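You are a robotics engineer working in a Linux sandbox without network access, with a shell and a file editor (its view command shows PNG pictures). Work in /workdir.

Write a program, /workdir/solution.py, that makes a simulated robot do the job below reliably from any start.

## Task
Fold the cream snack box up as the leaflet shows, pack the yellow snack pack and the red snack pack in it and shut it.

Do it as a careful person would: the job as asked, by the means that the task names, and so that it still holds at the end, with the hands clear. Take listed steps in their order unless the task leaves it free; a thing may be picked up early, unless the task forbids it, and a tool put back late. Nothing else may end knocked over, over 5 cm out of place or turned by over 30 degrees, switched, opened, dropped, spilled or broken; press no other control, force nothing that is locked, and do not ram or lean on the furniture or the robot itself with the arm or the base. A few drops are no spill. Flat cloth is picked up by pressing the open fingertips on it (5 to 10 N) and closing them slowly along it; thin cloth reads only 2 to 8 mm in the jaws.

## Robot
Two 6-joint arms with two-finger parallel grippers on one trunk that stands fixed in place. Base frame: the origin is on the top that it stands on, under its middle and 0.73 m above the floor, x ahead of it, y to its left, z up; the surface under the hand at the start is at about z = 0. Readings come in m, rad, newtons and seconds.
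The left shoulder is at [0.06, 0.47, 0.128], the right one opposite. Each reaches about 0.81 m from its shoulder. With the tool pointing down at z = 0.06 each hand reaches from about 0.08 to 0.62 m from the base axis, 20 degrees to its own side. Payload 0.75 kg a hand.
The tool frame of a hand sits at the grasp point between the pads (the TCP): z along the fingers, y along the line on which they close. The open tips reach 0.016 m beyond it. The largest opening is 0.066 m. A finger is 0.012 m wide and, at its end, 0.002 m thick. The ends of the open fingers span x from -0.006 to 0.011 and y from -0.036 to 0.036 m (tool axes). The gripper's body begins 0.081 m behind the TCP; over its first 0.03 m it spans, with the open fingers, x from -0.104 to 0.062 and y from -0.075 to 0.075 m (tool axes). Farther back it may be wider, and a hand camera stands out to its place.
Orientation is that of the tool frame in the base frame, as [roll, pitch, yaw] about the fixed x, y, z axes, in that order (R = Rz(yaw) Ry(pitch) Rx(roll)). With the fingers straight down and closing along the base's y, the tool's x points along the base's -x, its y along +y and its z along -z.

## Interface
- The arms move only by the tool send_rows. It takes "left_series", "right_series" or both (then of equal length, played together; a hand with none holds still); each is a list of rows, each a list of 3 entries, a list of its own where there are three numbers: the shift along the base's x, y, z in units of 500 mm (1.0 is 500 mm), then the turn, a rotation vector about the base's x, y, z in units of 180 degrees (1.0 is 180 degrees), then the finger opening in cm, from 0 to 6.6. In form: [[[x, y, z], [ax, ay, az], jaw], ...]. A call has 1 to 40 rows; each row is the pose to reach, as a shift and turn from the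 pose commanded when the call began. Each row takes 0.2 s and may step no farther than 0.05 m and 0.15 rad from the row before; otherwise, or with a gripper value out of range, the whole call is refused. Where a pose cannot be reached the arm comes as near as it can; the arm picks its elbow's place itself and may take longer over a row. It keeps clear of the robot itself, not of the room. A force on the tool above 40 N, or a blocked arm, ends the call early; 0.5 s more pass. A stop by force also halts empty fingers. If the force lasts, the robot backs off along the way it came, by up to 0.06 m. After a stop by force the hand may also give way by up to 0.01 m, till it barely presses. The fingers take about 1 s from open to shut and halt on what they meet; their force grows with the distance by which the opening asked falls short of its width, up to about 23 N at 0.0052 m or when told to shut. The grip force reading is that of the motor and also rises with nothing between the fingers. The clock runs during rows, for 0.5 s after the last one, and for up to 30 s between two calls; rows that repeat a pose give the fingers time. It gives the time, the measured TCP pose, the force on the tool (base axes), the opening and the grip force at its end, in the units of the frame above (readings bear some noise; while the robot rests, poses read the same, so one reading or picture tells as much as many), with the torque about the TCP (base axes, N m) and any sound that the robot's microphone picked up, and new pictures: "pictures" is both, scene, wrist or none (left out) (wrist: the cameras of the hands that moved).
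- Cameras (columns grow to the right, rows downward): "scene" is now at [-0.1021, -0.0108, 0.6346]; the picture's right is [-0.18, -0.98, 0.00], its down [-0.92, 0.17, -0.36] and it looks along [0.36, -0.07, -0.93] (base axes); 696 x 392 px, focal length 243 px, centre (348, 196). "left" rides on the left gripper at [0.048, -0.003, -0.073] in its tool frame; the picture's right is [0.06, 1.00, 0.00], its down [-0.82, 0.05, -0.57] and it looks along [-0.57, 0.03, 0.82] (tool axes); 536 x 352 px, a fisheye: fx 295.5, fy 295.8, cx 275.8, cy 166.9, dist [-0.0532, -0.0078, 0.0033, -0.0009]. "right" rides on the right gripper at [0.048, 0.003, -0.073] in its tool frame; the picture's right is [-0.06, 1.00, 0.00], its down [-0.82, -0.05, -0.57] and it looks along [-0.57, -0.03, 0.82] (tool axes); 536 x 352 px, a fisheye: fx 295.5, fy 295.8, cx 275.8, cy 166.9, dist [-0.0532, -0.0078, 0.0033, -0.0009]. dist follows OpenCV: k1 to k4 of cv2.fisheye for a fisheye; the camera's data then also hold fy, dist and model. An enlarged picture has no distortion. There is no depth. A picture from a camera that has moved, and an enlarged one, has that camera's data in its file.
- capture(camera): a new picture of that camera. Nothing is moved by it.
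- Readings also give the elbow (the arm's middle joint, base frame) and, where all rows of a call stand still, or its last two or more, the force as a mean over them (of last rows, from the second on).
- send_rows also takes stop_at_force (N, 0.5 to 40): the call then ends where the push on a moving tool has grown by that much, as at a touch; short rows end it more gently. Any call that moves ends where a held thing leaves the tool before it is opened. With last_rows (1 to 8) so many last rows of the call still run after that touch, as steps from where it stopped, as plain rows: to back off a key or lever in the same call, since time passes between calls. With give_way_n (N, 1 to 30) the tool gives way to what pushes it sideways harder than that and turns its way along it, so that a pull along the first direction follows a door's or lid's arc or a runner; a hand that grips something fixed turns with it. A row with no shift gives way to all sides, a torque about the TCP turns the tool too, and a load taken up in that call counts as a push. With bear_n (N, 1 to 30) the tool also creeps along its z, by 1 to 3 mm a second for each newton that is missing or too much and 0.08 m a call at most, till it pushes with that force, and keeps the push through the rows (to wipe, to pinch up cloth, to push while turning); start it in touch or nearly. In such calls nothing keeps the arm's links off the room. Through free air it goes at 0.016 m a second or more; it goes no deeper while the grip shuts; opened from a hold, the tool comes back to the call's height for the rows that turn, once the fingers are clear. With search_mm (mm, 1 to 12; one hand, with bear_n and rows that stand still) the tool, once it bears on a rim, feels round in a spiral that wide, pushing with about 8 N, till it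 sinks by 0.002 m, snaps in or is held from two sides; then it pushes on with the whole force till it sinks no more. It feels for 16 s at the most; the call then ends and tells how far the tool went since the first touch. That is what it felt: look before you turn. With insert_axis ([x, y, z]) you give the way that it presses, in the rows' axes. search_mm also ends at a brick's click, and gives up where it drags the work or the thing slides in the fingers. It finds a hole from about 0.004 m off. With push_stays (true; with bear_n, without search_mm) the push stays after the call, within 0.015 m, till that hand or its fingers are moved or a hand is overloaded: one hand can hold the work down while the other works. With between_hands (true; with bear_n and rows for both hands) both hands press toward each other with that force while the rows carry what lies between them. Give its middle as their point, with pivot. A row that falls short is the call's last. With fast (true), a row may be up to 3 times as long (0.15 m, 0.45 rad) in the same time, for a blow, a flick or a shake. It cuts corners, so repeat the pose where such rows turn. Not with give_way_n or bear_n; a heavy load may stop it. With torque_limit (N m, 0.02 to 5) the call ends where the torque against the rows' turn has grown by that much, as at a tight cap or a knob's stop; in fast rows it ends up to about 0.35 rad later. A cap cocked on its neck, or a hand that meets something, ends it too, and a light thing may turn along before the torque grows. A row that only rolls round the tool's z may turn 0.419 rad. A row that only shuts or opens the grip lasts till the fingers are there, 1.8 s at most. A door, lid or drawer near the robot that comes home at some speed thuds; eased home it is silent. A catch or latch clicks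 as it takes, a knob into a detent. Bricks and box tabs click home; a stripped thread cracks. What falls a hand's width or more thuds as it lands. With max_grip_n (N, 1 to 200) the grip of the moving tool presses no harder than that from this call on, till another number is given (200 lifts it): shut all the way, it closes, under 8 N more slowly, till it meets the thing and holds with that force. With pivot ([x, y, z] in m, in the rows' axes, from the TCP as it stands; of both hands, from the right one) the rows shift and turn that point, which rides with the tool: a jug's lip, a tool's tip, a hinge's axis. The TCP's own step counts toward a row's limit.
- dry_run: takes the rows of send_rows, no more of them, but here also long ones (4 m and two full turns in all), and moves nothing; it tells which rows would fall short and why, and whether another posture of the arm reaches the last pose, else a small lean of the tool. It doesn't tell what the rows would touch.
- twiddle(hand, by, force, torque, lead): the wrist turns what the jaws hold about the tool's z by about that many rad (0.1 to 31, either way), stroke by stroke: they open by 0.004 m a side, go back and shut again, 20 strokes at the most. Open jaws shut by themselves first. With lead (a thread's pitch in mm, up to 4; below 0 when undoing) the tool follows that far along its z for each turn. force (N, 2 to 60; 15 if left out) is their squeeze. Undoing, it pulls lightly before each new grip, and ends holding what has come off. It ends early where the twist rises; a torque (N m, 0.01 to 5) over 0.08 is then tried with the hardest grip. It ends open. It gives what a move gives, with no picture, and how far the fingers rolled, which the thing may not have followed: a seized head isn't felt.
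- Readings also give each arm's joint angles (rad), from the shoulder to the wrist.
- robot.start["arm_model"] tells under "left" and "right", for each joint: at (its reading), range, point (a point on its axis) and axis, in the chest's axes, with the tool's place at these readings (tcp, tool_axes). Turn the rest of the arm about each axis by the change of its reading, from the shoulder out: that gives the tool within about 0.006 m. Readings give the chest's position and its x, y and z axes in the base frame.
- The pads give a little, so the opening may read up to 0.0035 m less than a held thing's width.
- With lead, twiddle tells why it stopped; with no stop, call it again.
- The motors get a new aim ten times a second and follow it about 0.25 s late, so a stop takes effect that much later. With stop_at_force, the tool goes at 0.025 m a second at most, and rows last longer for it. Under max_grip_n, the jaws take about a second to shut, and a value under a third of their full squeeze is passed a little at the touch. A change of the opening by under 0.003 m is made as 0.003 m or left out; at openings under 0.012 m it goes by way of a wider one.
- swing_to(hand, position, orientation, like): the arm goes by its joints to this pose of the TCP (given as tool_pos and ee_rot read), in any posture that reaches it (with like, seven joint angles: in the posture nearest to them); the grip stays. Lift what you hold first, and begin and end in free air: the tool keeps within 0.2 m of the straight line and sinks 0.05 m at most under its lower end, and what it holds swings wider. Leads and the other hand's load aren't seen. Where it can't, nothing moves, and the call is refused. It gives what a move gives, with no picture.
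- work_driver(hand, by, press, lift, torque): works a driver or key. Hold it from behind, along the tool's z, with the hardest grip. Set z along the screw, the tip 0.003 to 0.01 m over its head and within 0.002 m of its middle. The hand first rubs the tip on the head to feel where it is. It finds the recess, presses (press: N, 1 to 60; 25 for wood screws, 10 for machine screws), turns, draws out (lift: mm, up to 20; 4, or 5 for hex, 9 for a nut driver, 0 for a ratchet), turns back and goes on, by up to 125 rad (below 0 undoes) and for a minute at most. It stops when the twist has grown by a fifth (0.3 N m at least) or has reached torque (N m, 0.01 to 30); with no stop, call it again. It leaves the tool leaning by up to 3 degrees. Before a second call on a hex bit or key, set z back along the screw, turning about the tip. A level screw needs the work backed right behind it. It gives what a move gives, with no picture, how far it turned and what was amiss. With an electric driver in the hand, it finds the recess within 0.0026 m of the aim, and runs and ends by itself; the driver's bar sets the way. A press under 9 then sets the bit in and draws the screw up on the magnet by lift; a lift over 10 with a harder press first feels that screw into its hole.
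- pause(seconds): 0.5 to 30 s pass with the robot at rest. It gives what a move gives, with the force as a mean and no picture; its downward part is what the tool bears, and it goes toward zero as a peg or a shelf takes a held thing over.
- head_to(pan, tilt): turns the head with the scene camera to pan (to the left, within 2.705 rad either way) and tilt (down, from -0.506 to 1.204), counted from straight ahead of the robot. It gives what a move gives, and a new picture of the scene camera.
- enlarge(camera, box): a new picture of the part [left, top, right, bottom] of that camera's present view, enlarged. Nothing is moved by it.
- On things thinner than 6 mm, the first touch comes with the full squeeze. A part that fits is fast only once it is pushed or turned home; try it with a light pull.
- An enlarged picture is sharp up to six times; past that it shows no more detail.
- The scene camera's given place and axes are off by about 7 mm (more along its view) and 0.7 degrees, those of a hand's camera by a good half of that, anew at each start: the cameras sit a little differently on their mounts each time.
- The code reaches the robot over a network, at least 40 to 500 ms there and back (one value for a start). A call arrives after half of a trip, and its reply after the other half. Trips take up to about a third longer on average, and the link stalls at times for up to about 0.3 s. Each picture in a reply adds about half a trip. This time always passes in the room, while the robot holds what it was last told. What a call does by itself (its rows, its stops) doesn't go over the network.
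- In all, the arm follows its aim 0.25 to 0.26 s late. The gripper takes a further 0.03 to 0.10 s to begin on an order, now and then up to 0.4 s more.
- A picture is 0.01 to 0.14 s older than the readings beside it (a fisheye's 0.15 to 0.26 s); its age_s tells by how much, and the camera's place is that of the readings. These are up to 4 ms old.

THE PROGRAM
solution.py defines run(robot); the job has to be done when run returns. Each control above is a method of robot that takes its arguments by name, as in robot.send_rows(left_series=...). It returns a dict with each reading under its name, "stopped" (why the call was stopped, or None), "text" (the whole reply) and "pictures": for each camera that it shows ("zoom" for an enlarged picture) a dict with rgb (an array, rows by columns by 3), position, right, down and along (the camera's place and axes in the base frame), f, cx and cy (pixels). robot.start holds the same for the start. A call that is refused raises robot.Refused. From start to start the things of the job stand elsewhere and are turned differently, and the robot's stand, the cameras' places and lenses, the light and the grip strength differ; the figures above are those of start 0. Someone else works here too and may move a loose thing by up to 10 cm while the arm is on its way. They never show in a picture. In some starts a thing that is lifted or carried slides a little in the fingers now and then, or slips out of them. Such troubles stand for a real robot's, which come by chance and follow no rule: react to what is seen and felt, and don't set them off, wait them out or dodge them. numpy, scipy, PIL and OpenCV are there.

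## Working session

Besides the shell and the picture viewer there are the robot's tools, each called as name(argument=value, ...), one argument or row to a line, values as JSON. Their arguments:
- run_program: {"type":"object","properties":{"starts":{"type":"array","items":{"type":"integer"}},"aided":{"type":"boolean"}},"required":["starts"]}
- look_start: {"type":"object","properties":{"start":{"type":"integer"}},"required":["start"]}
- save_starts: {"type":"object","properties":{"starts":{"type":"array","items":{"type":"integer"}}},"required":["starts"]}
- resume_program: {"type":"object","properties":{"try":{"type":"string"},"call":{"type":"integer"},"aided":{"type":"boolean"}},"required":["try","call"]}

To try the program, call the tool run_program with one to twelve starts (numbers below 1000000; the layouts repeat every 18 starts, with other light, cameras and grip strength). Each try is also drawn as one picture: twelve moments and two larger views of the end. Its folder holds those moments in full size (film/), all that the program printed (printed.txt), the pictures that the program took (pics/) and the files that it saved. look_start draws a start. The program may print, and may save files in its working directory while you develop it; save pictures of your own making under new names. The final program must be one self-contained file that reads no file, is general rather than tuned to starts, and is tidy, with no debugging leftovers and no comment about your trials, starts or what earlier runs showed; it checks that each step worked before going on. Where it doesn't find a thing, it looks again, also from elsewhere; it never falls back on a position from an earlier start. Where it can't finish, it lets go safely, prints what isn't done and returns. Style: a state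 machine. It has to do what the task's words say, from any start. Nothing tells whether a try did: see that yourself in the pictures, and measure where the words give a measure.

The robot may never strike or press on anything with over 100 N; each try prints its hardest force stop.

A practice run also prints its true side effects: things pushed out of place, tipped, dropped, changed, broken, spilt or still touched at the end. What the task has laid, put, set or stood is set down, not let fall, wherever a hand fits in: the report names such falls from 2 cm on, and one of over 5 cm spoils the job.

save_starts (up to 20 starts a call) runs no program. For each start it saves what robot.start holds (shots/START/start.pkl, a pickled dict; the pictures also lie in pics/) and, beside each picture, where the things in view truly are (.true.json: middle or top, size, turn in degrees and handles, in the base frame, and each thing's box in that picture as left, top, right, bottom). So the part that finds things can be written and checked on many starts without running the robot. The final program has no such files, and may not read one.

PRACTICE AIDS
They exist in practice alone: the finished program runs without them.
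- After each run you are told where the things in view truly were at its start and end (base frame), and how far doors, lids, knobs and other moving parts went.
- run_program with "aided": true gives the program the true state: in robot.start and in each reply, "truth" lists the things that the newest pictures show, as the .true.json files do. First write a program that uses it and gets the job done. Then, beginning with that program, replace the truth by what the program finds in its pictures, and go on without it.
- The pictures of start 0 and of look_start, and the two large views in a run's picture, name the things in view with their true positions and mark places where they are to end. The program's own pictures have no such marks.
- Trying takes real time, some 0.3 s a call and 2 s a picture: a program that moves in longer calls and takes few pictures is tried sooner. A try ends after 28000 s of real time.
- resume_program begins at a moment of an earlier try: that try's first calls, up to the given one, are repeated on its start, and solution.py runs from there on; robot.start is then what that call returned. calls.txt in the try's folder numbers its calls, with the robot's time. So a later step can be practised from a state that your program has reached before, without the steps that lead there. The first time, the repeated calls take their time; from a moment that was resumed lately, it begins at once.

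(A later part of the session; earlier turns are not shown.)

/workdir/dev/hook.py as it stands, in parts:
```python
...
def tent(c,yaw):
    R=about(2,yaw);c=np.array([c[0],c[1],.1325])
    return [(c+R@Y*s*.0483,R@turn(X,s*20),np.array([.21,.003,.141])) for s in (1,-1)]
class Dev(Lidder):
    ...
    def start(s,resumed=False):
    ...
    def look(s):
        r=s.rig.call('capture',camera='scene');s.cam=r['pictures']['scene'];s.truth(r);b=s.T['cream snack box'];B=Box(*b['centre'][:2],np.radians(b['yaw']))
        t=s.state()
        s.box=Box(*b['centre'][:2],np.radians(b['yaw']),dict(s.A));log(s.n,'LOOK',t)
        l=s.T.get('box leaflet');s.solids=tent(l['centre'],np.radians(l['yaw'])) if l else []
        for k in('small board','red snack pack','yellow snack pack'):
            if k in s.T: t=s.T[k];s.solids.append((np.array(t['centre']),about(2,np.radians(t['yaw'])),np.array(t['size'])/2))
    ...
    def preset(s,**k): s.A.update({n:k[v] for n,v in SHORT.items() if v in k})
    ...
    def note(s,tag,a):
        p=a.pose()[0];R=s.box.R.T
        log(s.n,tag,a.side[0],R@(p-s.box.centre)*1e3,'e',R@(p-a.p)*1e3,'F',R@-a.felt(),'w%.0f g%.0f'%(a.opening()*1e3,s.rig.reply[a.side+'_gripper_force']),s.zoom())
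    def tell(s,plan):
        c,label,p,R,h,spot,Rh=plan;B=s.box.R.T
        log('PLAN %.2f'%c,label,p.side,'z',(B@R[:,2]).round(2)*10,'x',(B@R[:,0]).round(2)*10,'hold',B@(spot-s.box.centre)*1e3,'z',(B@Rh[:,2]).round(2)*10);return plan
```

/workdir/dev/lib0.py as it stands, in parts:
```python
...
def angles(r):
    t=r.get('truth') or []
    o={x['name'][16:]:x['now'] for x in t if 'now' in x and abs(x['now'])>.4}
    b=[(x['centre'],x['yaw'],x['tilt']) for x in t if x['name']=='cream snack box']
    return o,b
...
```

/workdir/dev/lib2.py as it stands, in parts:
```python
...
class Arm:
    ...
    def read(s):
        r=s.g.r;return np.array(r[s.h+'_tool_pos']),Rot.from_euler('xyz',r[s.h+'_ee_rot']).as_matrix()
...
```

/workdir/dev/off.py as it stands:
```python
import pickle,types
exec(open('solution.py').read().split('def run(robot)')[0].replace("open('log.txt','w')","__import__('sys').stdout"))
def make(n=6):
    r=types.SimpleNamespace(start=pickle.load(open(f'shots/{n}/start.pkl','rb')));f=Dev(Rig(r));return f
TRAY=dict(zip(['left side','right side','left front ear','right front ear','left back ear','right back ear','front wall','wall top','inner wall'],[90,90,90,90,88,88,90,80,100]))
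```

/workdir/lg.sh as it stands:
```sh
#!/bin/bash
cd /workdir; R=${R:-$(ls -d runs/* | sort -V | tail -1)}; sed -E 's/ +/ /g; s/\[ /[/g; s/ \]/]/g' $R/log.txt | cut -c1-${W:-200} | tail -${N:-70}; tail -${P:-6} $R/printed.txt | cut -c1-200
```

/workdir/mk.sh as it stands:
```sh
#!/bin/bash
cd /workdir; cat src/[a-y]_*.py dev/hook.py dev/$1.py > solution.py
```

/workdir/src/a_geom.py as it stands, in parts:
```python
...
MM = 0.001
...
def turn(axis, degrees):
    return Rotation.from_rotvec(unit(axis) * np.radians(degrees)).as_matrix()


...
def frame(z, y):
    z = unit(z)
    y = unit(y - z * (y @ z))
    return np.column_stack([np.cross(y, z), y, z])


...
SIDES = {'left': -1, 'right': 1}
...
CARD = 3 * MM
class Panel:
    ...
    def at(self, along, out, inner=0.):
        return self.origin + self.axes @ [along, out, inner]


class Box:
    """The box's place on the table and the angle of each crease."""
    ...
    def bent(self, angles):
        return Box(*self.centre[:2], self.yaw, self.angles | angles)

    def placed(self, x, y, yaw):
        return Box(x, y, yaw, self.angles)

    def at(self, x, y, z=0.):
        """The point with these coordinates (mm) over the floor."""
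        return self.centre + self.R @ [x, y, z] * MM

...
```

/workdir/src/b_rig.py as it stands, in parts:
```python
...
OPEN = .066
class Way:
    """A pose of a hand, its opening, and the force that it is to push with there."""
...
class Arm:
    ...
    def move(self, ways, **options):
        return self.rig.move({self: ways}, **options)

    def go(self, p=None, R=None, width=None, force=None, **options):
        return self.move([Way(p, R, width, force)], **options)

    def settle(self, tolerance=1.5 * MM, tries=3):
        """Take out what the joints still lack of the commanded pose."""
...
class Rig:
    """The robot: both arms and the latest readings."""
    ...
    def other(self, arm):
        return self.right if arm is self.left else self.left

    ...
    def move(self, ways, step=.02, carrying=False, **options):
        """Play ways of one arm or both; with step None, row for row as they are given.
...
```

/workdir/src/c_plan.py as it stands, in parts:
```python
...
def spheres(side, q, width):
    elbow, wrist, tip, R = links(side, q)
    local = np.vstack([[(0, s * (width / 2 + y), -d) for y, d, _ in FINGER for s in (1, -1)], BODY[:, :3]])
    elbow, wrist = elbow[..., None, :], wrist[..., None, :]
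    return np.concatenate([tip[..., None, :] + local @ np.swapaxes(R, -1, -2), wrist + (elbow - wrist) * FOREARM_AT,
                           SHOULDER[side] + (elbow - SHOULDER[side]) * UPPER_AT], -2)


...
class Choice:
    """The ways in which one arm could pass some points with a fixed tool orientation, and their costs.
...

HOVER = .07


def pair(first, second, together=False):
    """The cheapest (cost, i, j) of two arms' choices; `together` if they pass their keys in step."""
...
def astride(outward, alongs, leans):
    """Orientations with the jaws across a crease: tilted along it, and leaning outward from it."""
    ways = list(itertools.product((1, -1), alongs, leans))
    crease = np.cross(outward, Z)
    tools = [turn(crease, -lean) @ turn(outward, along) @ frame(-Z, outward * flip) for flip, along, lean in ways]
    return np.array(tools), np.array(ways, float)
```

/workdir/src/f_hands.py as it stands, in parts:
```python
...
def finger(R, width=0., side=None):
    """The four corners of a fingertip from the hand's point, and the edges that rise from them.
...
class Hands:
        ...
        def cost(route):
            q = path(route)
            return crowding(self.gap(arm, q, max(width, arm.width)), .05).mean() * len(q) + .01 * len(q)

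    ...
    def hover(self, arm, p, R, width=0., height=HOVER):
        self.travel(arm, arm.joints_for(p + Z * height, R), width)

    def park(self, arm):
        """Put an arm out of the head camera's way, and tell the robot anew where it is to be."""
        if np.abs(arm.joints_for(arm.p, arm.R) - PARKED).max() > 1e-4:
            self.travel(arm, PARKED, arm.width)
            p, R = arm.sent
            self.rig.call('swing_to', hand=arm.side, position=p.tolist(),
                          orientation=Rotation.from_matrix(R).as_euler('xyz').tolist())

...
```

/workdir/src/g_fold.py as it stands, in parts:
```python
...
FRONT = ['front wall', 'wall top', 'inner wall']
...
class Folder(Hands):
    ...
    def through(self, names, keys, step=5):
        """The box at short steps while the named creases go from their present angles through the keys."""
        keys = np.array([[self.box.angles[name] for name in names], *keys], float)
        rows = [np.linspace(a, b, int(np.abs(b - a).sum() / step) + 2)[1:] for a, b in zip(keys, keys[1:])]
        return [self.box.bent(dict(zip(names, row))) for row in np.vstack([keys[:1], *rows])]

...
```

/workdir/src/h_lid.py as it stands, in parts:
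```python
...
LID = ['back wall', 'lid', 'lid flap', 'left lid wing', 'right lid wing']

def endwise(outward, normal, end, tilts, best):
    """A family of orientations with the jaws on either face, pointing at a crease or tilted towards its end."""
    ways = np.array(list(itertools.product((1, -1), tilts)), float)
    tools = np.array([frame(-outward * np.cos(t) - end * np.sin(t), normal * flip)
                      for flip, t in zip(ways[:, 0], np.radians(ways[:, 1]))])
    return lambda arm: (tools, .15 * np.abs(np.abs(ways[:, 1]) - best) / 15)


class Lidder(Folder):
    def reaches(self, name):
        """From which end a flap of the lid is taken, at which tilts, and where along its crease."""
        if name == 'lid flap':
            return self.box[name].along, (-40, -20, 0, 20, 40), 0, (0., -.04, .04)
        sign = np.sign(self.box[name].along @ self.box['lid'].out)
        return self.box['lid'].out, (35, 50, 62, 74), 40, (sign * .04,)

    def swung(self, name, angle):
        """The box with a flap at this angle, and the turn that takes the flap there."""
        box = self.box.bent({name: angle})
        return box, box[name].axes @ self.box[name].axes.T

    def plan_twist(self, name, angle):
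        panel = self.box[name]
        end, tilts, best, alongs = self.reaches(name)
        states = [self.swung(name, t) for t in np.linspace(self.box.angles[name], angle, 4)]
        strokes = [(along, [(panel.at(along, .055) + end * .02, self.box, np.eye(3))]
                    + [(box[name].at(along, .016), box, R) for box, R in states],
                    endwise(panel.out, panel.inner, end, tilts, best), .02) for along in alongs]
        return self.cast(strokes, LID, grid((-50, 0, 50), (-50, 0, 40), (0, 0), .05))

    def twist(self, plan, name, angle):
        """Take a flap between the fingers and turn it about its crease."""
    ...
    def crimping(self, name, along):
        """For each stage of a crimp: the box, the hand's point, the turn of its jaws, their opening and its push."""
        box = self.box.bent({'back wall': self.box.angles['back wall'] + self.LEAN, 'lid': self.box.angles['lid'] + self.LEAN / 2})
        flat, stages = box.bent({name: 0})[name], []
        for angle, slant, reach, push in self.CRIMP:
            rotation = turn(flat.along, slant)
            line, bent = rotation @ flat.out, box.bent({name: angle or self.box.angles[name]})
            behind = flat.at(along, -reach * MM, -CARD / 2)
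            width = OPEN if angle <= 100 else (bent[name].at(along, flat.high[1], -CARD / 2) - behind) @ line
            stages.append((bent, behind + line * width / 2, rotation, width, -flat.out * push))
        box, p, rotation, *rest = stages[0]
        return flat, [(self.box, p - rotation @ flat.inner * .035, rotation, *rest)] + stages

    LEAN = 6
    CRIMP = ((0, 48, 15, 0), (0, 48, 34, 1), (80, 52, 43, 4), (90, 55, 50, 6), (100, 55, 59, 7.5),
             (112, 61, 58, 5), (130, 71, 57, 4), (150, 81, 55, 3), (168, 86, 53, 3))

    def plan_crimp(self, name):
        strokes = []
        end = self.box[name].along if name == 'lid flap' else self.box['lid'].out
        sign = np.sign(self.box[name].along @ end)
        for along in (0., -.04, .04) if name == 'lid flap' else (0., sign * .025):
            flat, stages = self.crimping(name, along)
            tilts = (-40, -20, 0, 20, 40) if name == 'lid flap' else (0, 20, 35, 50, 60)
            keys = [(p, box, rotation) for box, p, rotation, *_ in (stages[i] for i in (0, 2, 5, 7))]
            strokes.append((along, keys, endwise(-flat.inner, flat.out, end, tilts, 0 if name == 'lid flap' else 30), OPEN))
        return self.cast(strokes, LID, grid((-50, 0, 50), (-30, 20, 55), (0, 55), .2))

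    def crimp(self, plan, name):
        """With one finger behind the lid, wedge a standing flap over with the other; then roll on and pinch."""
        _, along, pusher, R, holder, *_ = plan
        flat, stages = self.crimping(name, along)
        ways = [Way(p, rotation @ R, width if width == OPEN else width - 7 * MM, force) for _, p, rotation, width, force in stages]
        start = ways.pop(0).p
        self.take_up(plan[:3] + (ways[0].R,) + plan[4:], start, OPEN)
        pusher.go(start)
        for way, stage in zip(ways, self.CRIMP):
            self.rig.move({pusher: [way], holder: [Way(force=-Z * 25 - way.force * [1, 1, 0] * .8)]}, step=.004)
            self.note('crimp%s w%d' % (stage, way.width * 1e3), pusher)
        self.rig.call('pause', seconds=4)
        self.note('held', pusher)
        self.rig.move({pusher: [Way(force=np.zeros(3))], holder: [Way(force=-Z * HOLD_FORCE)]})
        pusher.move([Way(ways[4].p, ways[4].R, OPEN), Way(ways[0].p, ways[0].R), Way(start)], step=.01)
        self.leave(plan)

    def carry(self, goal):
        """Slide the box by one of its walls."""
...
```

```bash
cd /workdir && ./lg.sh
```

```text
1 LOOK LS90 RS90 LF90 RF90 LB89 RB86 F90 T80 I99 B42 L20 P1.3 LW0.7 RW65 @228,-59,2 -179/0
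6 LOOK LS90 RS90 LF90 RF90 LB89 RB86 F90 T80 I99 B42 L20 P1.3 LW0.7 RW65 @228,-59,2 -179/0
PLAN 1.16 -0.025 right z [-0. -9.7 -2.3] x [-0. 2.3 -9.7] hold [-0. 55. 3.] z [-0.7 2.5 -9.7]
15 crimp(0, 48, 15, 0) w66 r [97.4 133.1 146.7] e [0.8 0.1 -0.9] F [-0.1 -2. 0.7] w66 g0 B49 L22 P1.3 RW65 @228,-59,1 -179/0
17 crimp(0, 48, 34, 1) w66 r [78.7 133.7 147.8] e [1.2 0.7 0.3] F [-0.9 1.5 0.7] w66 g0 B49 L22 P1.3 RW65 @228,-59,1 -179/0
19 crimp(80, 52, 43, 4) w66 r [67.7 131.4 147.7] e [0.9 -0.2 -0.3] F [-3.1 -2.3 0.1] w66 g0 B49 L22 P1.3 RW71 @228,-59,1 -179/0
21 crimp(90, 55, 50, 6) w66 r [57.4 131.5 147.7] e [-1. 0.8 -0.6] F [-0.4 -0.9 0.1] w66 g0 B49 L22 P1.3 RW85 @229,-59,1 -179/0
23 crimp(100, 55, 59, 7.5) w66 r [50.4 129.8 149.] e [1. -0.8 0.6] F [-6.1 2.1 1.1] w66 g0 B51 L20 P1.3 RW92 @229,-59,1 -178/0
25 crimp(112, 61, 58, 5) w50 r [40.7 136.3 146.2] e [-4.7 3.8 -1.6] F [3.5 -0.2 0.2] w54 g13 B47 L24 P1.3 RW112 @227,-59,1 -177/0
!! 27 stopped in row 2 (right hand): the held thing left the tool; the commanded pose is now the measured one
28 crimp(130, 71, 57, 4) w36 r [35.8 139.7 145.8] e [-3.7 2.9 -0.4] F [1.6 -2.3 1.] w37 g4 B49 L22 P1.3 RW135 @226,-59,1 -177/0
!! 30 stopped in row 2 (right hand): the held thing left the tool; the commanded pose is now the measured one
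31 crimp(150, 81, 55, 3) w19 r [32.6 146.1 144.9] e [-4. 2.4 1.] F [1.9 -1.3 2.7] w19 g3 B51 L20 P1.3 RW157 @226,-59,1 -177/0
33 crimp(168, 86, 53, 3) w5 r [32.3 153. 143.5] e [-4.7 2.8 1.7] F [3.1 -1.9 -1.5] w8 g14 B52 L19 P1.3 RW172 @225,-60,1 -177/0
35 held r [32.8 152.5 143.8] e [-4.2 2.2 2.] F [2.1 -0.5 0.1] w8 g14 B52 L19 P1.3 RW172 @225,-60,1 -177/0
left B43 L21 P1.2 LW0.6 RW102 @225,-60,2 -177/0
50 LOOK B43 L21 P1.2 LW0.6 RW102 @225,-60,2 -177/0
```

```bash
cd /workdir
python - <<'E'
s=open('src/h_lid.py').read()
a=s.index("    def reaches(");b=s.index("    def swung(")
s=s[:a]+'''    def reaches(self, name):
        """Ways to take a flap of the lid: from which end, at which tilts, and where along its crease."""
        along = self.box[name].along
        if name == 'lid flap':
            return [(along, (-20, 0, 20), 0.), (along, (35, 50, 62, 74), .04), (-along, (35, 50, 62, 74), -.04)]
        return [(self.box['lid'].out, (35, 50, 62, 74), np.sign(along @ self.box['lid'].out) * .04)]

'''+s[b:]
s=s.replace("        end, tilts, best, alongs = self.reaches(name)\n","")
s=s.replace("endwise(panel.out, panel.inner, end, tilts, best), .02) for along in alongs]","endwise(panel.out, panel.inner, end, tilts, 35), .02) for end, tilts, along in self.reaches(name)]")
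s=s.replace("(150, 81, 55, 3), (168, 86, 53, 3))","(150, 81, 55, 3), (168, 86, 53, 3))")
s=s.replace("""    def crimp(self, plan, name):""","""    def crimp(self, plan, name, narrowest):""")
s=s.replace("width if width == OPEN else width - 7 * MM","width if width == OPEN else max(width - 7 * MM, narrowest)")
open('src/h_lid.py','w').write(s)
E
./mk.sh e34; cat > dev/o1.py <<'E'
exec(open('dev/off.py').read())
f=make();f.solids=tent((.461,-.215),np.radians(-86))
def cast(strokes,touched,spots):
    return min((Choice(a,keys,tools,w,f.solids,touched,c,keep=3).cost[0],a.side[0]) for a in f.rig.arms for l,keys,fam,w in strokes for tools,c in [fam(a)])
f.cast=cast
N=('left lid wing','right lid wing','lid flap')
for L in (21,):
  for yaw in (120,135,150,165,180,195,210,235):
    for x,y in ((.17,-.2),(.17,-.1),(.17,-.02),(.22,-.15),(.22,-.05)):
        f.box=Box(x,y,np.radians(yaw),TRAY|{'back wall':42,'lid':L})
        a=['%.1f%s'%f.plan_twist(n,125) for n in N[:2]]
        f.box=f.box.bent({n:65 for n in N[:2]})
        b=['%.1f%s'%f.plan_crimp(n) for n in N[:2]]
        f.box=f.box.bent({n:92 for n in N[:2]})
        a.append('%.1f%s'%f.plan_twist(N[2],115))
        f.box=f.box.bent({N[2]:62})
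        b.append('%.1f%s'%f.plan_crimp(N[2]))
        print(L,yaw,x,y,*[u+'/'+v for u,v in zip(a,b)])
E
python dev/o1.py
```

```text
21 120 0.17 -0.2 24.4l/57.3l 4.0r/9.4l 0.5r/0.2r
21 120 0.17 -0.1 0.9r/6.1r 11.5r/6.0l 0.3r/0.0r
21 120 0.17 -0.02 0.3r/6.0r 20.7l/14.3l 0.3r/0.0r
21 120 0.22 -0.15 3.6r/17.6r 5.5r/2.7r 1.2r/0.0r
21 120 0.22 -0.05 0.4r/6.1r 30.1r/23.2l 0.3r/0.0r
21 135 0.17 -0.2 15.3r/21.5r 2.8r/4.0r 3.0r/0.7r
21 135 0.17 -0.1 1.1r/3.8r 3.8r/1.5r 0.6r/0.0r
21 135 0.17 -0.02 0.1r/2.7r 7.5r/17.7r 0.3r/0.0r
21 135 0.22 -0.15 0.2r/4.0r 1.1r/1.8r 6.2r/0.0r
21 135 0.22 -0.05 0.0r/1.2r 19.4r/11.4r 0.3r/0.0r
21 150 0.17 -0.2 1.1r/7.0r 1.2r/2.8r 10.7r/8.8r
21 150 0.17 -0.1 0.1r/0.8r 0.4r/1.3r 5.1r/0.0r
21 150 0.17 -0.02 0.0r/0.6r 3.0r/1.0r 0.5r/0.0r
21 150 0.22 -0.15 0.2r/1.3r 0.2r/1.4r 11.5r/0.2r
21 150 0.22 -0.05 0.1r/0.5r 3.0r/0.7r 2.0r/0.0r
21 165 0.17 -0.2 1.1r/2.8r 1.1r/5.1r 10.9l/9.4r
21 165 0.17 -0.1 0.3r/1.1r 0.2r/1.0r 9.8r/0.2r
21 165 0.17 -0.02 0.6r/0.5r 0.2r/0.5r 6.0r/0.2r
21 165 0.22 -0.15 4.4r/1.6r 0.2r/1.0r 8.7r/0.1r
21 165 0.22 -0.05 5.8r/0.7r 0.2r/0.5r 3.3r/0.0r
21 180 0.17 -0.2 6.3r/4.0r 11.1r/17.0r 7.0r/0.7r
21 180 0.17 -0.1 7.5r/2.3r 0.1r/0.9r 3.7r/0.0r
21 180 0.17 -0.02 8.9r/1.8r 0.0r/0.6r 0.7r/0.0r
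21 180 0.22 -0.15 18.2r/10.8r 1.1r/5.1r 3.7r/0.0r
21 180 0.22 -0.05 15.2r/12.4r 0.0r/0.6r 0.4r/0.0r
21 195 0.17 -0.2 8.7l/19.4r 35.6l/71.5l 0.5r/0.2r
21 195 0.17 -0.1 10.3l/21.8r 1.1r/4.3r 0.4r/0.0r
21 195 0.17 -0.02 17.2r/24.9r 0.0r/1.9r 0.3r/0.0r
21 195 0.22 -0.15 13.4l/35.7r 6.4r/17.5r 0.4r/0.0r
21 195 0.22 -0.05 21.2r/29.0r 0.3r/7.1r 0.3r/0.0r
21 210 0.17 -0.2 8.9l/23.8l 7.0r/18.5r 0.1r/0.5r
21 210 0.17 -0.1 13.6l/32.5l 2.8r/7.4r 0.2r/0.0r
21 210 0.17 -0.02 17.6l/30.5r 0.3r/5.5r 0.4r/0.0r
21 210 0.22 -0.15 18.8l/33.6l 1.0r/2.1r 0.1r/0.3r
21 210 0.22 -0.05 22.4l/47.2r 0.4r/3.3r 0.2r/0.0r
21 235 0.17 -0.2 17.9l/17.4l 0.1r/0.1r 0.2r/0.5r
21 235 0.17 -0.1 20.4l/25.1l 0.2r/0.1r 0.2r/0.4r
21 235 0.17 -0.02 13.7l/25.0l 0.2r/0.3r 0.2r/0.4r
21 235 0.22 -0.15 19.9l/24.2l 0.0r/0.1r 1.0r/0.6r
21 235 0.22 -0.05 18.4l/28.8l 0.0r/0.1r 0.8r/0.7r
```

```bash
cd /workdir && cat > dev/e35.py <<'E'
def run(robot):
    f=Dev(Rig(robot));f.preset(LS=90,RS=90,LF=90,RF=90,LB=88,RB=86,F=90,T=80,I=99,B=42,L=21,RW=102);f.start(True)
    f.HIDE='LB RB LF RF LS RS F T I'.split();f.PARTS=2;f.ZY=130
    f.carry(f.box.placed(.19,-.07,np.radians(152)));f.look()
    name='left lid wing';f.twist(f.tell(f.plan_twist(name,125)),name,125);f.look()
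    f.crimp(f.tell(f.plan_crimp(name)),name,.018);f.look()
    f.carry(f.box.placed(.21,-.075,np.radians(190)));f.look()
    name='lid flap';f.PARTS=4;f.twist(f.tell(f.plan_twist(name,120)),name,120);f.look()
E
./mk.sh e35
```

```text
(no output)
```

resume_program(
  try="064_start6",
  call=666,
  aided=true,
)

```text
start 6: the program ran to its end; ended at 1411 s after 113 calls; force stops 0; side effects: none; picture: runs/065_start6/film.png
truly, at the start (base frame, m): cream snack box middle [0.135, -0.14, 0.002], turned -180.0 degrees; yellow snack pack middle [0.164, 0.227, 0.02], turned -94.0 degrees; cream snack box inside top [0.135, -0.142, 0.003], turned -180.0 degrees; red snack pack middle [0.16, 0.133, 0.02], turned -90.0 degrees; box leaflet middle [0.461, -0.215, 0.133], turned -86.0 degrees; cream snack box left side middle [0.255, -0.139, 0.002], turned to 0.0 degrees (shut 90.0, open 0.0); cream snack box left back ear middle [0.255, -0.251, 0.002], turned to 0.0 degrees (shut 90.0, open 0.0); cream snack box left front ear middle [0.254, -0.027, 0.002], turned to -0.0 degrees (shut 90.0, open 0.0); small board middle [0.162, 0.18, 0.005], turned -92.0 degrees; cream snack box back wall middle [0.135, -0.252, 0.002], turned to -0.0 degrees (shut 90.0, open 0.0); cream snack box front wall middle [0.135, -0.028, 0.002], turned to -0.0 degrees (shut 90.0, open 0.0); cream snack box inner wall middle [0.134, 0.03, 0.002], turned to -0.0 degrees (shut 90.0, open 0.0); cream snack box left lid wing middle [0.245, -0.362, 0.002], turned to 0.0 degrees (shut 90.0, open 0.0); cream snack box wall top middle [0.135, 0.001, 0.002], turned to -0.0 degrees (shut 90.0, open 0.0); cream snack box lid middle [0.136, -0.359, 0.002], turned to 0.0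 degrees (shut 90.0, open 0.0); cream snack box right side middle [0.015, -0.14, 0.002], turned to 0.0 degrees (shut 90.0, open 0.0)
truly, at the end (base frame, m): cream snack box middle [0.21, -0.069, 0.002], turned -170.0 degrees; yellow snack pack middle [0.164, 0.227, 0.02], turned -94.0 degrees; cream snack box inside top [0.21, -0.071, 0.003], turned -170.0 degrees; red snack pack middle [0.16, 0.133, 0.02], turned -90.0 degrees; cream snack box lid flap middle [0.249, -0.288, 0.176], turned to 59.0 degrees (shut 90.0, open 0.0); cream snack box left lid wing middle [0.337, -0.217, 0.106], turned to 63.4 degrees (shut 90.0, open 0.0); cream snack box lid middle [0.242, -0.246, 0.092], turned to 21.8 degrees (shut 90.0, open 0.0); box leaflet middle [0.461, -0.215, 0.133], turned -86.0 degrees; cream snack box right lid wing middle [0.155, -0.249, 0.107], turned to 101.6 degrees (shut 90.0, open 0.0); cream snack box left back ear middle [0.289, -0.14, 0.027], turned to 88.2 degrees (shut 90.0, open 0.0); cream snack box back wall middle [0.229, -0.176, 0.015], turned to 30.6 degrees (shut 90.0, open 0.0)
truly, parts that move: cream snack box left side turns from 90 (shut) to 0 (open) degrees: 0 at the start, 0 to 89.5 on the way, 89.4 at the end; cream snack box left back ear turns from 90 (shut) to 0 (open) degrees: 0 at the start, 0 to 88.6 on the way, 88.2 at the end; cream snack box left front ear turns from 90 (shut) to 0 (open) degrees: -0 at the start, -0 to 89.6 on the way, 89.6 at the end; cream snack box back wall turns from 90 (shut) to 0 (open) degrees: -0 at the start, -0 to 52.2 on the way, 30.6 at the end; cream snack box front wall turns from 90 (shut) to 0 (open) degrees: -0 at the start, -0 to 89.7 on the way, 89.5 at the end; cream snack box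 inner wall turns from 90 (shut) to 0 (open) degrees: -0 at the start, -0 to 100.7 on the way, 99.6 at the end; cream snack box left lid wing turns from 90 (shut) to 0 (open) degrees: 0 at the start, 0 to 111.9 on the way, 63.4 at the end; cream snack box wall top turns from 90 (shut) to 0 (open) degrees: -0 at the start, -0 to 79.8 on the way, 79.5 at the end
```

```bash
cd /workdir && ./lg.sh
```

```text
1 LOOK LS90 RS90 LF90 RF90 LB88 RB86 F90 T80 I99 B42 L21 P1.2 LW0.6 RW102 @225,-60,2 -177/0
6 LOOK LS90 RS90 LF90 RF90 LB88 RB86 F90 T80 I99 B42 L21 P1.2 LW0.6 RW102 @225,-60,2 -177/0
17 LOOK B42 L21 P1.2 LW0.6 RW102 @189,-67,2 152/0
PLAN 0.02 0.04 right z [8.2 -2.5 -5.1] x [5.7 3.8 7.3] hold [0. 0. 3.] z [0.8 2.5 -9.7]
22 taken r [-103.9 180.8 143.9] e [-0.4 1.3 0.1] F [0.7 -0.1 1.1] w6 g0 B42 L21 P1.2 LW0.6 @188,-67,1 152/0
24 twist62 r [-98.4 169.6 149.7] e [-2.5 1.1 0.2] F [-0.3 -0.6 1.4] w7 g3 B43 L19 P1.2 LW50 @188,-67,1 152/0
26 twist125 r [-82.7 169.4 150.1] e [-1.2 -0. 1.1] F [0.2 3.9 0.6] w7 g3 B42 L20 P1.2 LW112 @188,-67,1 152/0
left B42 L20 P1.2 LW64 @188,-67,2 152/0
39 LOOK B42 L20 P1.2 LW64 RW102 @188,-67,2 152/0
PLAN 0.62 0.025 right z [-0. -9.5 3.2] x [-0. 3.2 9.5] hold [-0. 55. 3.] z [-0.4 2.6 -9.7]
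45 crimp(0, 48, 15, 0) w66 r [-112.5 131.7 148.4] e [-15.9 -1.9 1.] F [11.4 -1.8 -1.2] w64 g0 B42 L31 P1.2 LW65 @187,-67,1 151/0
47 crimp(0, 48, 34, 1) w66 r [-97.2 130.5 150.5] e [-19.6 -3.1 3.2] F [15.6 -3.4 -2.6] w64 g0 B41 L39 P1.2 LW71 @180,-69,1 147/0
49 crimp(80, 52, 43, 4) w66 r [-86.5 128.9 151.] e [-19.6 -3.3 3.2] F [16.2 -4.6 -2.6] w64 g0 B40 L44 P1.2 LW76 RW102 @176,-70,1 145/0
51 crimp(90, 55, 50, 6) w66 r [-76.3 128.5 151.2] e [-17.9 -2.7 3.] F [18.8 -7.7 -3.1] w64 g0 B40 L47 P1.2 LW82 RW102 @174,-72,1 142/0
53 crimp(100, 55, 59, 7.5) w66 r [-70.1 131.5 151.3] e [-20.6 0.3 3.1] F [26.1 -13.3 -1.7] w65 g0 B40 L46 P1.2 LW95 RW102 @172,-72,2 140/0
55 crimp(112, 61, 58, 5) w50 r [-61.5 135. 149.7] e [-16.1 2. 2.2] F [19.7 -11.7 -2.6] w51 g0 B40 L46 P1.2 LW97 RW102 @172,-72,1 140/0
57 crimp(130, 71, 57, 4) w36 r [-54.1 138.3 148.5] e [-14.5 0.9 2.5] F [16.8 -10. -4.6] w36 g0 B41 L46 P1.2 LW97 RW102 @171,-72,1 139/0
59 crimp(150, 81, 55, 3) w19 r [-48.6 144.5 146.2] e [-12. 0.2 2.5] F [13.3 -6.3 -3.8] w20 g0 B41 L46 P1.2 LW98 RW102 @171,-72,1 139/0
61 crimp(168, 86, 53, 3) w18 r [-45.5 151.7 143.9] e [-8.6 0.9 2.5] F [9.4 -4.7 -4.2] w17 g1 B38 L46 P1.2 LW98 RW102 @171,-72,1 139/0
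63 held r [-44.8 151.6 144.1] e [-7.8 0.7 2.7] F [9.3 -4.9 -3.5] w17 g1 B39 L46 P1.2 LW98 RW102 @171,-72,1 139/0
left B31 L18 LW64 RW102 @174,-72,2 139/0
75 LOOK B31 L18 P1.2 LW64 RW102 @174,-72,2 139/0
86 LOOK B32 L18 P1.1 LW63 RW102 @211,-72,2 -170/0
PLAN 0.55 0.0 right z [-3.4 -5.9 -7.3] x [9.4 -2.1 -2.7] hold [-50. 0. 3.] z [-0.5 2.5 -9.7]
91 taken r [0.3 244.6 165.7] e [0.3 1.8 0.6] F [-0. -1.2 -1.] w6 g0 B32 L18 P1.1 RW102 @211,-72,1 -170/0
93 twist30 r [0.3 234.8 170.1] e [0.3 -1.4 2.1] F [-0.7 -0.7 1.1] w8 g5 B30 L23 P12 RW102 @211,-72,1 -170/0
!! 95 stopped in row 2 (right hand): the held thing left the tool; the commanded pose is now the measured one
96 twist60 r [-2. 227.7 171.8] e [-2. -1.4 4.5] F [0.3 -1.4 0.] w8 g5 B28 L25 P42 RW102 @211,-73,2 -170/0
98 twist90 r [-1.7 222.7 166.6] e [-1.7 -0.5 3.5] F [-0.5 -2.5 -1.4] w7 g3 B27 L26 P74 LW63 RW102 @211,-73,2 -170/0
100 twist120 r [-1.5 219.3 159.] e [-1.5 -1. 2.5] F [-1.2 -2.4 -0.3] w7 g3 B26 L26 P105 LW63 RW102 @211,-72,2 -170/0
left B31 L22 P59 LW63 @210,-69,2 -170/0
113 LOOK B31 L22 P59 LW63 RW102 @210,-69,2 -170/0
```

```bash
cd /workdir && python - <<'E'
s=open('src/h_lid.py').read()
a=s.index("        box = self.box.bent({'back wall': self.box.angles['back wall'] + self.LEAN");b=s.index("    def plan_crimp(")
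s=s[:a]+'''        stages = []
        for angle, slant, reach, lean, push in CRIMP:
            box = self.box.bent({'back wall': self.box.angles['back wall'] + lean, 'lid': self.box.angles['lid'] + lean / 2})
            flat, bent = box.bent({name: 0})[name], box.bent({name: angle or self.box.angles[name]})
            rotation = turn(flat.along, slant) @ box.move('lid')[0] @ self.box.move('lid')[0].T
            line, behind = turn(flat.along, slant) @ flat.out, flat.at(along, -reach * MM, -CARD / 2)
            width = OPEN if angle <= 100 else (bent[name].at(along, flat.high[1], -CARD / 2) - behind) @ line
            stages.append((bent, behind + line * width / 2, rotation, width, -flat.out * push))
        flat = self.box.bent({name: 0})[name]
        box, p, rotation, *rest = stages[0]
        return flat, [(box, p - rotation @ flat.inner * .035, rotation, *rest)] + stages

'''+s[b:]
s=s.replace("""

def endwise(""","""
# The stages of a crimp: the flap's angle, the slant of the jaws to the lid, how far in the rear finger
# bears (mm), how far it leans the lid, and the push along the lid (N).
CRIMP = ((0, 48, 20, 0, 0), (0, 48, 23, 5, 0), (0, 48, 34, 5, 1), (80, 52, 43, 5, 3), (90, 55, 50, 5, 5), (100, 55, 59, 5, 6),
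         (112, 61, 58, 5, 3), (130, 71, 57, 5, 2), (150, 81, 55, 5, 2), (168, 86, 53, 5, 1))


def endwise(""")
s=s.replace("zip(ways, self.CRIMP)","zip(ways, CRIMP)").replace("(0, 2, 5, 7))]","(0, 3, 6, 8))]").replace("Way(ways[4].p, ways[4].R, OPEN)","Way(ways[5].p, ways[5].R, OPEN)")
open('src/h_lid.py','w').write(s)
E
cat > dev/e35.py <<'E'
def run(robot):
    f=Dev(Rig(robot));f.preset(LS=90,RS=90,LF=90,RF=90,LB=88,RB=86,F=90,T=80,I=99,B=42,L=21,RW=102,LW=64);f.start(True)
    f.HIDE='LB RB LF RF LS RS F T I'.split();f.PARTS=1;f.ZY=130
    name='left lid wing'
    f.crimp(f.tell(f.plan_crimp(name)),name,.018);f.look()
    f.carry(f.box.placed(.21,-.075,np.radians(190)));f.look()
    name='lid flap';f.twist(f.tell(f.plan_twist(name,125)),name,125);f.look()
    f.crimp(f.tell(f.plan_crimp(name)),name,.007);f.look()
E
./mk.sh e35
```

```text
(no output)
```

resume_program(
  try="065_start6",
  call=705,
  aided=true,
)

```text
start 6: the program ran to its end; ended at 1482 s after 124 calls; force stops 0; side effects: none; picture: runs/066_start6/film.png
truly, at the start (base frame, m): cream snack box middle [0.135, -0.14, 0.002], turned -180.0 degrees; yellow snack pack middle [0.164, 0.227, 0.02], turned -94.0 degrees; cream snack box inside top [0.135, -0.142, 0.003], turned -180.0 degrees; red snack pack middle [0.16, 0.133, 0.02], turned -90.0 degrees; box leaflet middle [0.461, -0.215, 0.133], turned -86.0 degrees; cream snack box left side middle [0.255, -0.139, 0.002], turned to 0.0 degrees (shut 90.0, open 0.0); cream snack box left back ear middle [0.255, -0.251, 0.002], turned to 0.0 degrees (shut 90.0, open 0.0); cream snack box left front ear middle [0.254, -0.027, 0.002], turned to -0.0 degrees (shut 90.0, open 0.0); small board middle [0.162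, 0.18, 0.005], turned -92.0 degrees; cream snack box back wall middle [0.135, -0.252, 0.002], turned to -0.0 degrees (shut 90.0, open 0.0); cream snack box front wall middle [0.135, -0.028, 0.002], turned to -0.0 degrees (shut 90.0, open 0.0); cream snack box inner wall middle [0.134, 0.03, 0.002], turned to -0.0 degrees (shut 90.0, open 0.0); cream snack box left lid wing middle [0.245, -0.362, 0.002], turned to 0.0 degrees (shut 90.0, open 0.0); cream snack box wall top middle [0.135, 0.001, 0.002], turned to -0.0 degrees (shut 90.0, open 0.0); cream snack box lid middle [0.136, -0.359, 0.002], turned to 0.0 degrees (shut 90.0, open 0.0); cream snack box right side middle [0.015, -0.14, 0.002], turned to 0.0 degrees (shut 90.0, open 0.0)
truly, at the end (base frame, m): cream snack box middle [0.209, -0.079, 0.002], turned -169.0 degrees; yellow snack pack middle [0.164, 0.227, 0.02], turned -94.0 degrees; cream snack box inside top [0.209, -0.081, 0.003], turned -169.0 degrees; red snack pack middle [0.16, 0.133, 0.02], turned -90.0 degrees; cream snack box lid flap middle [0.256, -0.329, 0.147], turned to 45.8 degrees (shut 90.0, open 0.0); cream snack box left lid wing middle [0.329, -0.244, 0.086], turned to 93.6 degrees (shut 90.0, open 0.0); cream snack box lid middle [0.245, -0.271, 0.07], turned to 31.0 degrees (shut 90.0, open 0.0); box leaflet middle [0.461, -0.215, 0.133], turned -86.0 degrees; cream snack box right lid wing middle [0.159, -0.276, 0.086], turned to 101.6 degrees (shut 90.0, open 0.0); cream snack box left back ear middle [0.289, -0.15, 0.027], turned to 88.3 degrees (shut 90.0, open 0.0); cream snack box back wall middle [0.229, -0.189, 0.007], turned to 12.9 degrees (shut 90.0, open 0.0)
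truly, parts that move: cream snack box left side turns from 90 (shut) to 0 (open) degrees: 0 at the start, 0 to 89.5 on the way, 89.4 at the end; cream snack box left back ear turns from 90 (shut) to 0 (open) degrees: 0 at the start, 0 to 88.5 on the way, 88.3 at the end; cream snack box left front ear turns from 90 (shut) to 0 (open) degrees: -0 at the start, -0 to 89.6 on the way, 89.6 at the end; cream snack box back wall turns from 90 (shut) to 0 (open) degrees: -0 at the start, -0 to 49.9 on the way, 12.9 at the end; cream snack box front wall turns from 90 (shut) to 0 (open) degrees: -0 at the start, -0 to 89.7 on the way, 89.5 at the end; cream snack box inner wall turns from 90 (shut) to 0 (open) degrees: -0 at the start, -0 to 100.9 on the way, 99.7 at the end; cream snack box left lid wing turns from 90 (shut) to 0 (open) degrees: 0 at the start, 0 to 158 on the way, 93.6 at the end; cream snack box wall top turns from 90 (shut) to 0 (open) degrees: -0 at the start, -0 to 79.8 on the way, 79.4 at the end
```

```bash
cd /workdir && ./lg.sh
```

```text
1 LOOK LS90 RS90 LF90 RF90 LB88 RB86 F90 T80 I99 B42 L20 P1.2 LW64 RW102 @188,-67,2 152/0
6 LOOK LS90 RS90 LF90 RF90 LB88 RB86 F90 T80 I99 B42 L20 P1.2 LW64 RW102 @188,-67,2 152/0
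PLAN 2.16 0.025 right z [-0. -9.9 1.3] x [-0. 1.3 9.9] hold [-0. 55. 3.] z [-0.4 2.6 -9.7]
13 crimp(0, 48, 20, 0, 0) w66 r [-92.4 153.8 139.4] e [-0.8 0.4 -1.2] F [1.5 0.6 2.1] w66 g0 B42 L20 P1.2 LW64 @188,-67,1 152/0
15 crimp(0, 48, 23, 5, 0) w66 r [-89.7 136. 146.9] e [-1.2 -0.3 0.3] F [-0.1 -0.3 1.] w66 g0 B49 L21 P1.2 LW64 @188,-67,1 152/0
17 crimp(0, 48, 34, 5, 1) w66 r [-78. 137.2 145.3] e [-0.4 0.9 -1.3] F [1.4 1.1 1.2] w66 g0 B48 L22 P1.2 LW64 @188,-67,1 152/0
19 crimp(80, 52, 43, 5, 3) w66 r [-69.4 135.1 146.1] e [-2.6 0.1 -1.] F [3.7 -0.4 1.9] w66 g0 B48 L22 P1.2 LW71 @188,-67,1 152/0
21 crimp(90, 55, 50, 5, 5) w66 r [-59.4 134.2 146.1] e [-0.9 0.3 -1.4] F [4. -0.8 0.8] w66 g0 B48 L22 P1.2 LW84 @188,-67,1 152/0
23 crimp(100, 55, 59, 5, 6) w66 r [-49.7 134.1 146.4] e [-0.3 0.1 -1.1] F [6.9 2. 0.4] w66 g0 B48 L22 P1.2 LW94 @188,-68,1 151/0
25 crimp(112, 61, 58, 5, 3) w50 r [-39.6 138.6 145.] e [5.8 2.9 -1.8] F [-2.8 0.2 -0.8] w53 g13 B47 L24 P1.2 LW112 RW102 @189,-69,1 150/0
27 crimp(130, 71, 57, 5, 2) w36 r [-34.9 142.3 144.3] e [4.6 2.2 -1.] F [-3.9 -0.8 0.9] w36 g4 B48 L22 P1.2 LW137 RW102 @189,-69,1 149/0
!! 29 stopped in row 2 (right hand): the held thing left the tool; the commanded pose is now the measured one
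30 crimp(150, 81, 55, 5, 2) w19 r [-33.8 147.9 143.1] e [2.8 1. 0.3] F [-1.5 -0.4 2.6] w20 g3 B50 L21 P1.2 LW157 RW102 @189,-69,1 150/0
32 crimp(168, 86, 53, 5, 1) w18 r [-34.2 154.2 141.2] e [2.8 0.8 0.8] F [-3.6 -0.4 1.3] w18 g3 B49 L20 P1.2 LW158 RW102 @189,-69,1 150/0
34 held r [-34.5 154.1 141.2] e [2.4 0.7 0.9] F [-3.3 -0. 0.2] w18 g3 B49 L20 P1.2 LW158 RW102 @189,-69,1 150/0
left B43 L22 P1.1 LW94 RW102 @190,-69,2 150/0
47 LOOK B43 L22 P1.1 LW94 RW102 @190,-69,2 150/0
62 LOOK B42 L21 P1.1 LW94 RW102 @211,-73,2 -170/0
PLAN 0.43 0.04 right z [-8.8 -2. -4.2] x [4.7 -3.8 -8.] hold [0. 0. 3.] z [2.1 1.5 -9.7]
68 taken r [41.3 202.7 192.2] e [1.3 0.2 -2.7] F [-1.2 -0.1 -0.7] w6 g0 B42 P1.1 RW102 @211,-74,1 -170/0
71 twist125 r [43.1 167.8 174.4] e [3.1 -14.9 -5.7] F [-4.1 18.3 -3.9] w12 g24 L75 P79 RW94 @214,-77,14 -164/7
!! 75 stopped in row 8 (right hand): the held thing left the tool; the commanded pose is now the measured one
left B14 L36 LW94 RW102 @208,-80,2 -170/0
86 LOOK B14 L36 P44 LW94 RW102 @208,-80,2 -170/0
PLAN 0.07 0.0 right z [-0. -7.6 6.4] x [10. 0. 0.] hold [0. 55. 3.] z [-0.4 5. -8.7]
92 crimp(0, 48, 20, 0, 0) w66 r [0.5 225.4 154.1] e [0.5 0.4 -0.7] F [1.3 -0.4 0.7] w66 g0 B14 L36 P44 LW94 RW102 @208,-81,1 -170/0
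94 crimp(0, 48, 23, 5, 0) w66 r [0.2 203.4 165.5] e [0.2 0.4 -1.4] F [-0.3 -0.6 2.5] w66 g0 B19 L38 P44 LW94 RW102 @208,-81,1 -170/0
96 crimp(0, 48, 34, 5, 1) w66 r [0.3 197.7 156.6] e [0.3 0.6 -1.] F [-0.2 -1. -0.7] w66 g0 B18 L39 P44 LW94 RW102 @208,-81,1 -170/0
98 crimp(80, 52, 43, 5, 3) w66 r [1.3 190.9 147.6] e [1.3 0.9 -1.8] F [0.6 -1.9 0.6] w66 g1 B16 L41 P45 LW94 RW102 @208,-81,1 -170/0
100 crimp(90, 55, 50, 5, 5) w66 r [1.8 185.8 140.5] e [1.8 1.2 -2.3] F [0.4 -2. -1.6] w66 g1 B7.2 L52 P45 LW94 RW102 @208,-81,1 -170/0
102 crimp(100, 55, 59, 5, 6) w66 r [1.4 183.8 134.7] e [1.4 4.1 -0.6] F [-6.1 -13.1 -15.3] w66 g1 L60 P45 LW94 RW102 @208,-81,1 -170/0
104 crimp(112, 61, 58, 5, 3) w50 r [1.2 186.4 127.6] e [1.2 7.2 -3.2] F [-6.7 -11.4 -3.5] w60 g19 L58 P60 LW94 RW102 @208,-80,1 -170/0
106 crimp(130, 71, 57, 5, 2) w36 r [0.8 187.6 119.2] e [0.8 7.6 -4.2] F [-3.7 -8.9 -1.2] w52 g22 L56 P77 LW94 RW102 @208,-80,1 -170/0
108 crimp(150, 81, 55, 5, 2) w19 r [0.7 192.9 111.9] e [0.7 8.4 -5.1] F [-4.6 -9.8 -0.6] w42 g22 B3.7 L49 P92 LW94 RW102 @208,-80,1 -170/0
110 crimp(168, 86, 53, 5, 1) w7 r [0.2 198.3 110.] e [0.2 7.8 -3.6] F [-2.4 -6.6 -0.4] w37 g22 B9.0 L41 P100 LW94 RW102 @209,-80,1 -170/0
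112 held r [-0.3 198.1 110.8] e [-0.3 7.5 -2.7] F [-1.8 -8.1 0.4] w37 g22 B10 L40 P100 LW94 RW102 @209,-80,1 -169/0
left B13 L31 P46 @209,-79,2 -169/0
124 LOOK B13 L31 P46 LW94 RW102 @209,-79,2 -169/0
```

```bash
cd /workdir && python - <<'E'
s=open('src/h_lid.py').read()
s=s.replace("return self.cast(strokes, LID, grid","return self.cast(strokes, ['lid', name], grid")
s=s.replace("""            return [(along, (-20, 0, 20), 0.), (along, (35, 50, 62, 74), .04), (-along, (35, 50, 62, 74), -.04)]""","""            return [(along, (-36, -18, 0, 18, 36), 0.)]""")
s=s.replace("endwise(panel.out, panel.inner, end, tilts, 35), .02)","endwise(panel.out, panel.inner, end, tilts, 0), .02)")
s+='''
    def closing(self):
        """The box on the lid's way down, the point that pushes it, and the lean of the hand."""
        states = self.through(['back wall', 'lid'], [(62, 32), (80, 43), (88, 52), (90, 62), (90, 90)], 6)
        bends = [box.angles['back wall'] + box.angles['lid'] for box in states]
        return states, bends, [turn(self.box.R @ X, -lean) for lean in np.interp(bends, (60, 130, 180), (52, 24, 12))]

    def plan_close(self):
        states, bends, leans = self.closing()
        picks = np.linspace(0, len(states) - 1, 5).astype(int)
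        early = [box for box, bend in zip(states, bends) if bend < 137][::4]
        best = (np.inf,)
        for pusher in self.rig.arms:
            tools = np.array([turn(self.box.R @ Y, tilt) @ turn(Z, roll) @ frame(-Z, Y) for tilt in (0, -20, 20) for roll in range(0, 360, 30)])
            push = Choice(pusher, [(states[i]['lid'].at(0, .115, -gap), states[i], leans[i]) for i, gap in zip(picks, (.02, .004, .004, .004, .004))],
                          tools, 0., self.solids, ['lid'], np.repeat([0, .1, .1], 12))
            for side in SIDES:
                name, holder = f'{side} side', self.rig.other(pusher)
                p = self.box.at(94 * SIDES[side], -38, 30)
                tools, ways = astride(-self.box[name].inner, (-44, -32, 32, 44), (0, 12))
                hold = Choice(holder, [(p, box) for box in early], tools, .01, self.solids, [name, 'floor', f'{side} front ear'] + FRONT, ways[:, 2] / 100)
                cost, i, j = pair(Part(push, 3), hold)
                if cost < best[0]:
                    best = cost, name, pusher, push.tools[i], holder, p, hold.tools[j]
        return best

    def close(self, plan, until):
        _, name, pusher, R, holder, spot, holding = plan
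        states, bends, leans = self.closing()
        ways = []
        for box, lean in zip(states, leans):
            corners, _ = finger(lean @ R)
            lid = box['lid']
            ways.append(Way(lid.at(0, .115, -CARD / 2) - corners[np.argmax(corners @ lid.inner)], lean @ R, 0., lid.inner * 2))
        start = ways[0].p - self.box['lid'].inner * .02
        self.hover(holder, spot, holding, .03)
        self.hover(pusher, start, ways[0].R)
        holder.go(spot)
        holder.settle()
        holder.go(width=0.)
        holder.go(force=-Z * 8)
        pusher.go(start)
        held = True
        for way, bend in zip(ways, bends):
            if bend > until:
                break
            if bend > 135 and held:
                holder.move([Way(width=.02, force=np.zeros(3)), Way(spot - holding[:, 2] * .07)])
                self.park(holder)
                held = False
            pusher.move([way], step=None)
            self.note('close%d' % bend, pusher)
'''
open('src/h_lid.py','w').write(s)
s=open('src/c_plan.py').read()
s=s.replace("""HOVER = .07
""",'''class Part:
    """A choice as far as its first few keys."""

    def __init__(self, choice, keys):
        self.cost, self.spheres = choice.cost, choice.spheres[:keys]


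HOVER = .07
''')
open('src/c_plan.py','w').write(s)
E
cat > dev/e36.py <<'E'
def run(robot):
    f=Dev(Rig(robot));f.preset(LS=90,RS=90,LF=90,RF=90,LB=88,RB=86,F=90,T=80,I=99,B=42,L=21,RW=102,LW=94);f.start(True)
    f.HIDE='LB RB LF RF LS RS F T I'.split();f.PARTS=3;f.ZY=130
    name='lid flap';f.twist(f.tell(f.plan_twist(name,128)),name,128);f.look()
    f.crimp(f.tell(f.plan_crimp(name)),name,.007);f.look()
E
./mk.sh e36; cat > dev/o2.py <<'E'
exec(open('dev/off.py').read())
f=make(6);f.solids=tent((.461,-.215),np.radians(-86))
for x,y,yaw in ((.211,-.073,190),(.2,-.03,190),(.2,-.06,200),(.19,-.06,170),(.19,-.1,210),(.19,-.06,140)):
    f.box=Box(x,y,np.radians(yaw),TRAY|{'back wall':42,'lid':21,'right lid wing':102,'left lid wing':94})
    print(x,y,yaw);f.tell(f.plan_twist('lid flap',128));f.box=f.box.bent({'lid flap':102});f.tell(f.plan_close())
E
python dev/o2.py
```

```text
0.211 -0.073 190
PLAN 3.63 0.0 right z [-5.9 -3.7 -7.2] x [-8.1  2.7  5.2] hold [0. 0. 3.] z [ 2.1  1.5 -9.7]
PLAN 0.12 left side right z [  0.   0. -10.] x [1.7 9.8 0. ] hold [-94. -38.  30.] z [ 1.8  5.3 -8.3]
0.2 -0.03 190
PLAN 5.54 0.0 right z [-5.9 -3.7 -7.2] x [-8.1  2.7  5.2] hold [-50.  -0.   3.] z [  0.   0. -10.]
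PLAN 0.12 left side right z [  0.   0. -10.] x [1.7 9.8 0. ] hold [-94. -38.  30.] z [ 1.8  5.3 -8.3]
0.2 -0.06 200
PLAN 3.61 0.0 right z [-5.9 -3.7 -7.2] x [-8.1  2.7  5.2] hold [0. 0. 3.] z [ 1.5  2.1 -9.7]
PLAN 0.18 left side right z [  0.   0. -10.] x [3.4 9.4 0. ] hold [-94. -38.  30.] z [ 1.8  5.3 -8.3]
0.19 -0.06 170
PLAN 14.69 0.0 left z [-5.9 -3.7 -7.2] x [-8.1  2.7  5.2] hold [  0. -50.   3.] z [ 2.6 -0.3 -9.7]
PLAN 0.27 left side right z [ 3.4 -0.  -9.4] x [-1.6  9.8 -0.6] hold [-94. -38.  30.] z [ 0.   6.9 -7.2]
0.19 -0.1 210
PLAN 2.21 0.0 right z [-3.1 -4.3 -8.5] x [ 9.5 -1.4 -2.8] hold [  0. -50.   3.] z [ 6.3 -2.1 -7.4]
PLAN 0.52 left side right z [  0.   0. -10.] x [5.  8.7 0. ] hold [-94. -38.  30.] z [ 0.   5.3 -8.5]
0.19 -0.06 140
PLAN 6.83 0.0 right z [ 5.9 -3.7 -7.2] x [8.1 2.7 5.2] hold [50. -0.  3.] z [  0.   0. -10.]
PLAN 0.04 right side right z [  0.   0. -10.] x [3.4 9.4 0. ] hold [ 94. -38.  30.] z [ 0.   6.9 -7.2]
```

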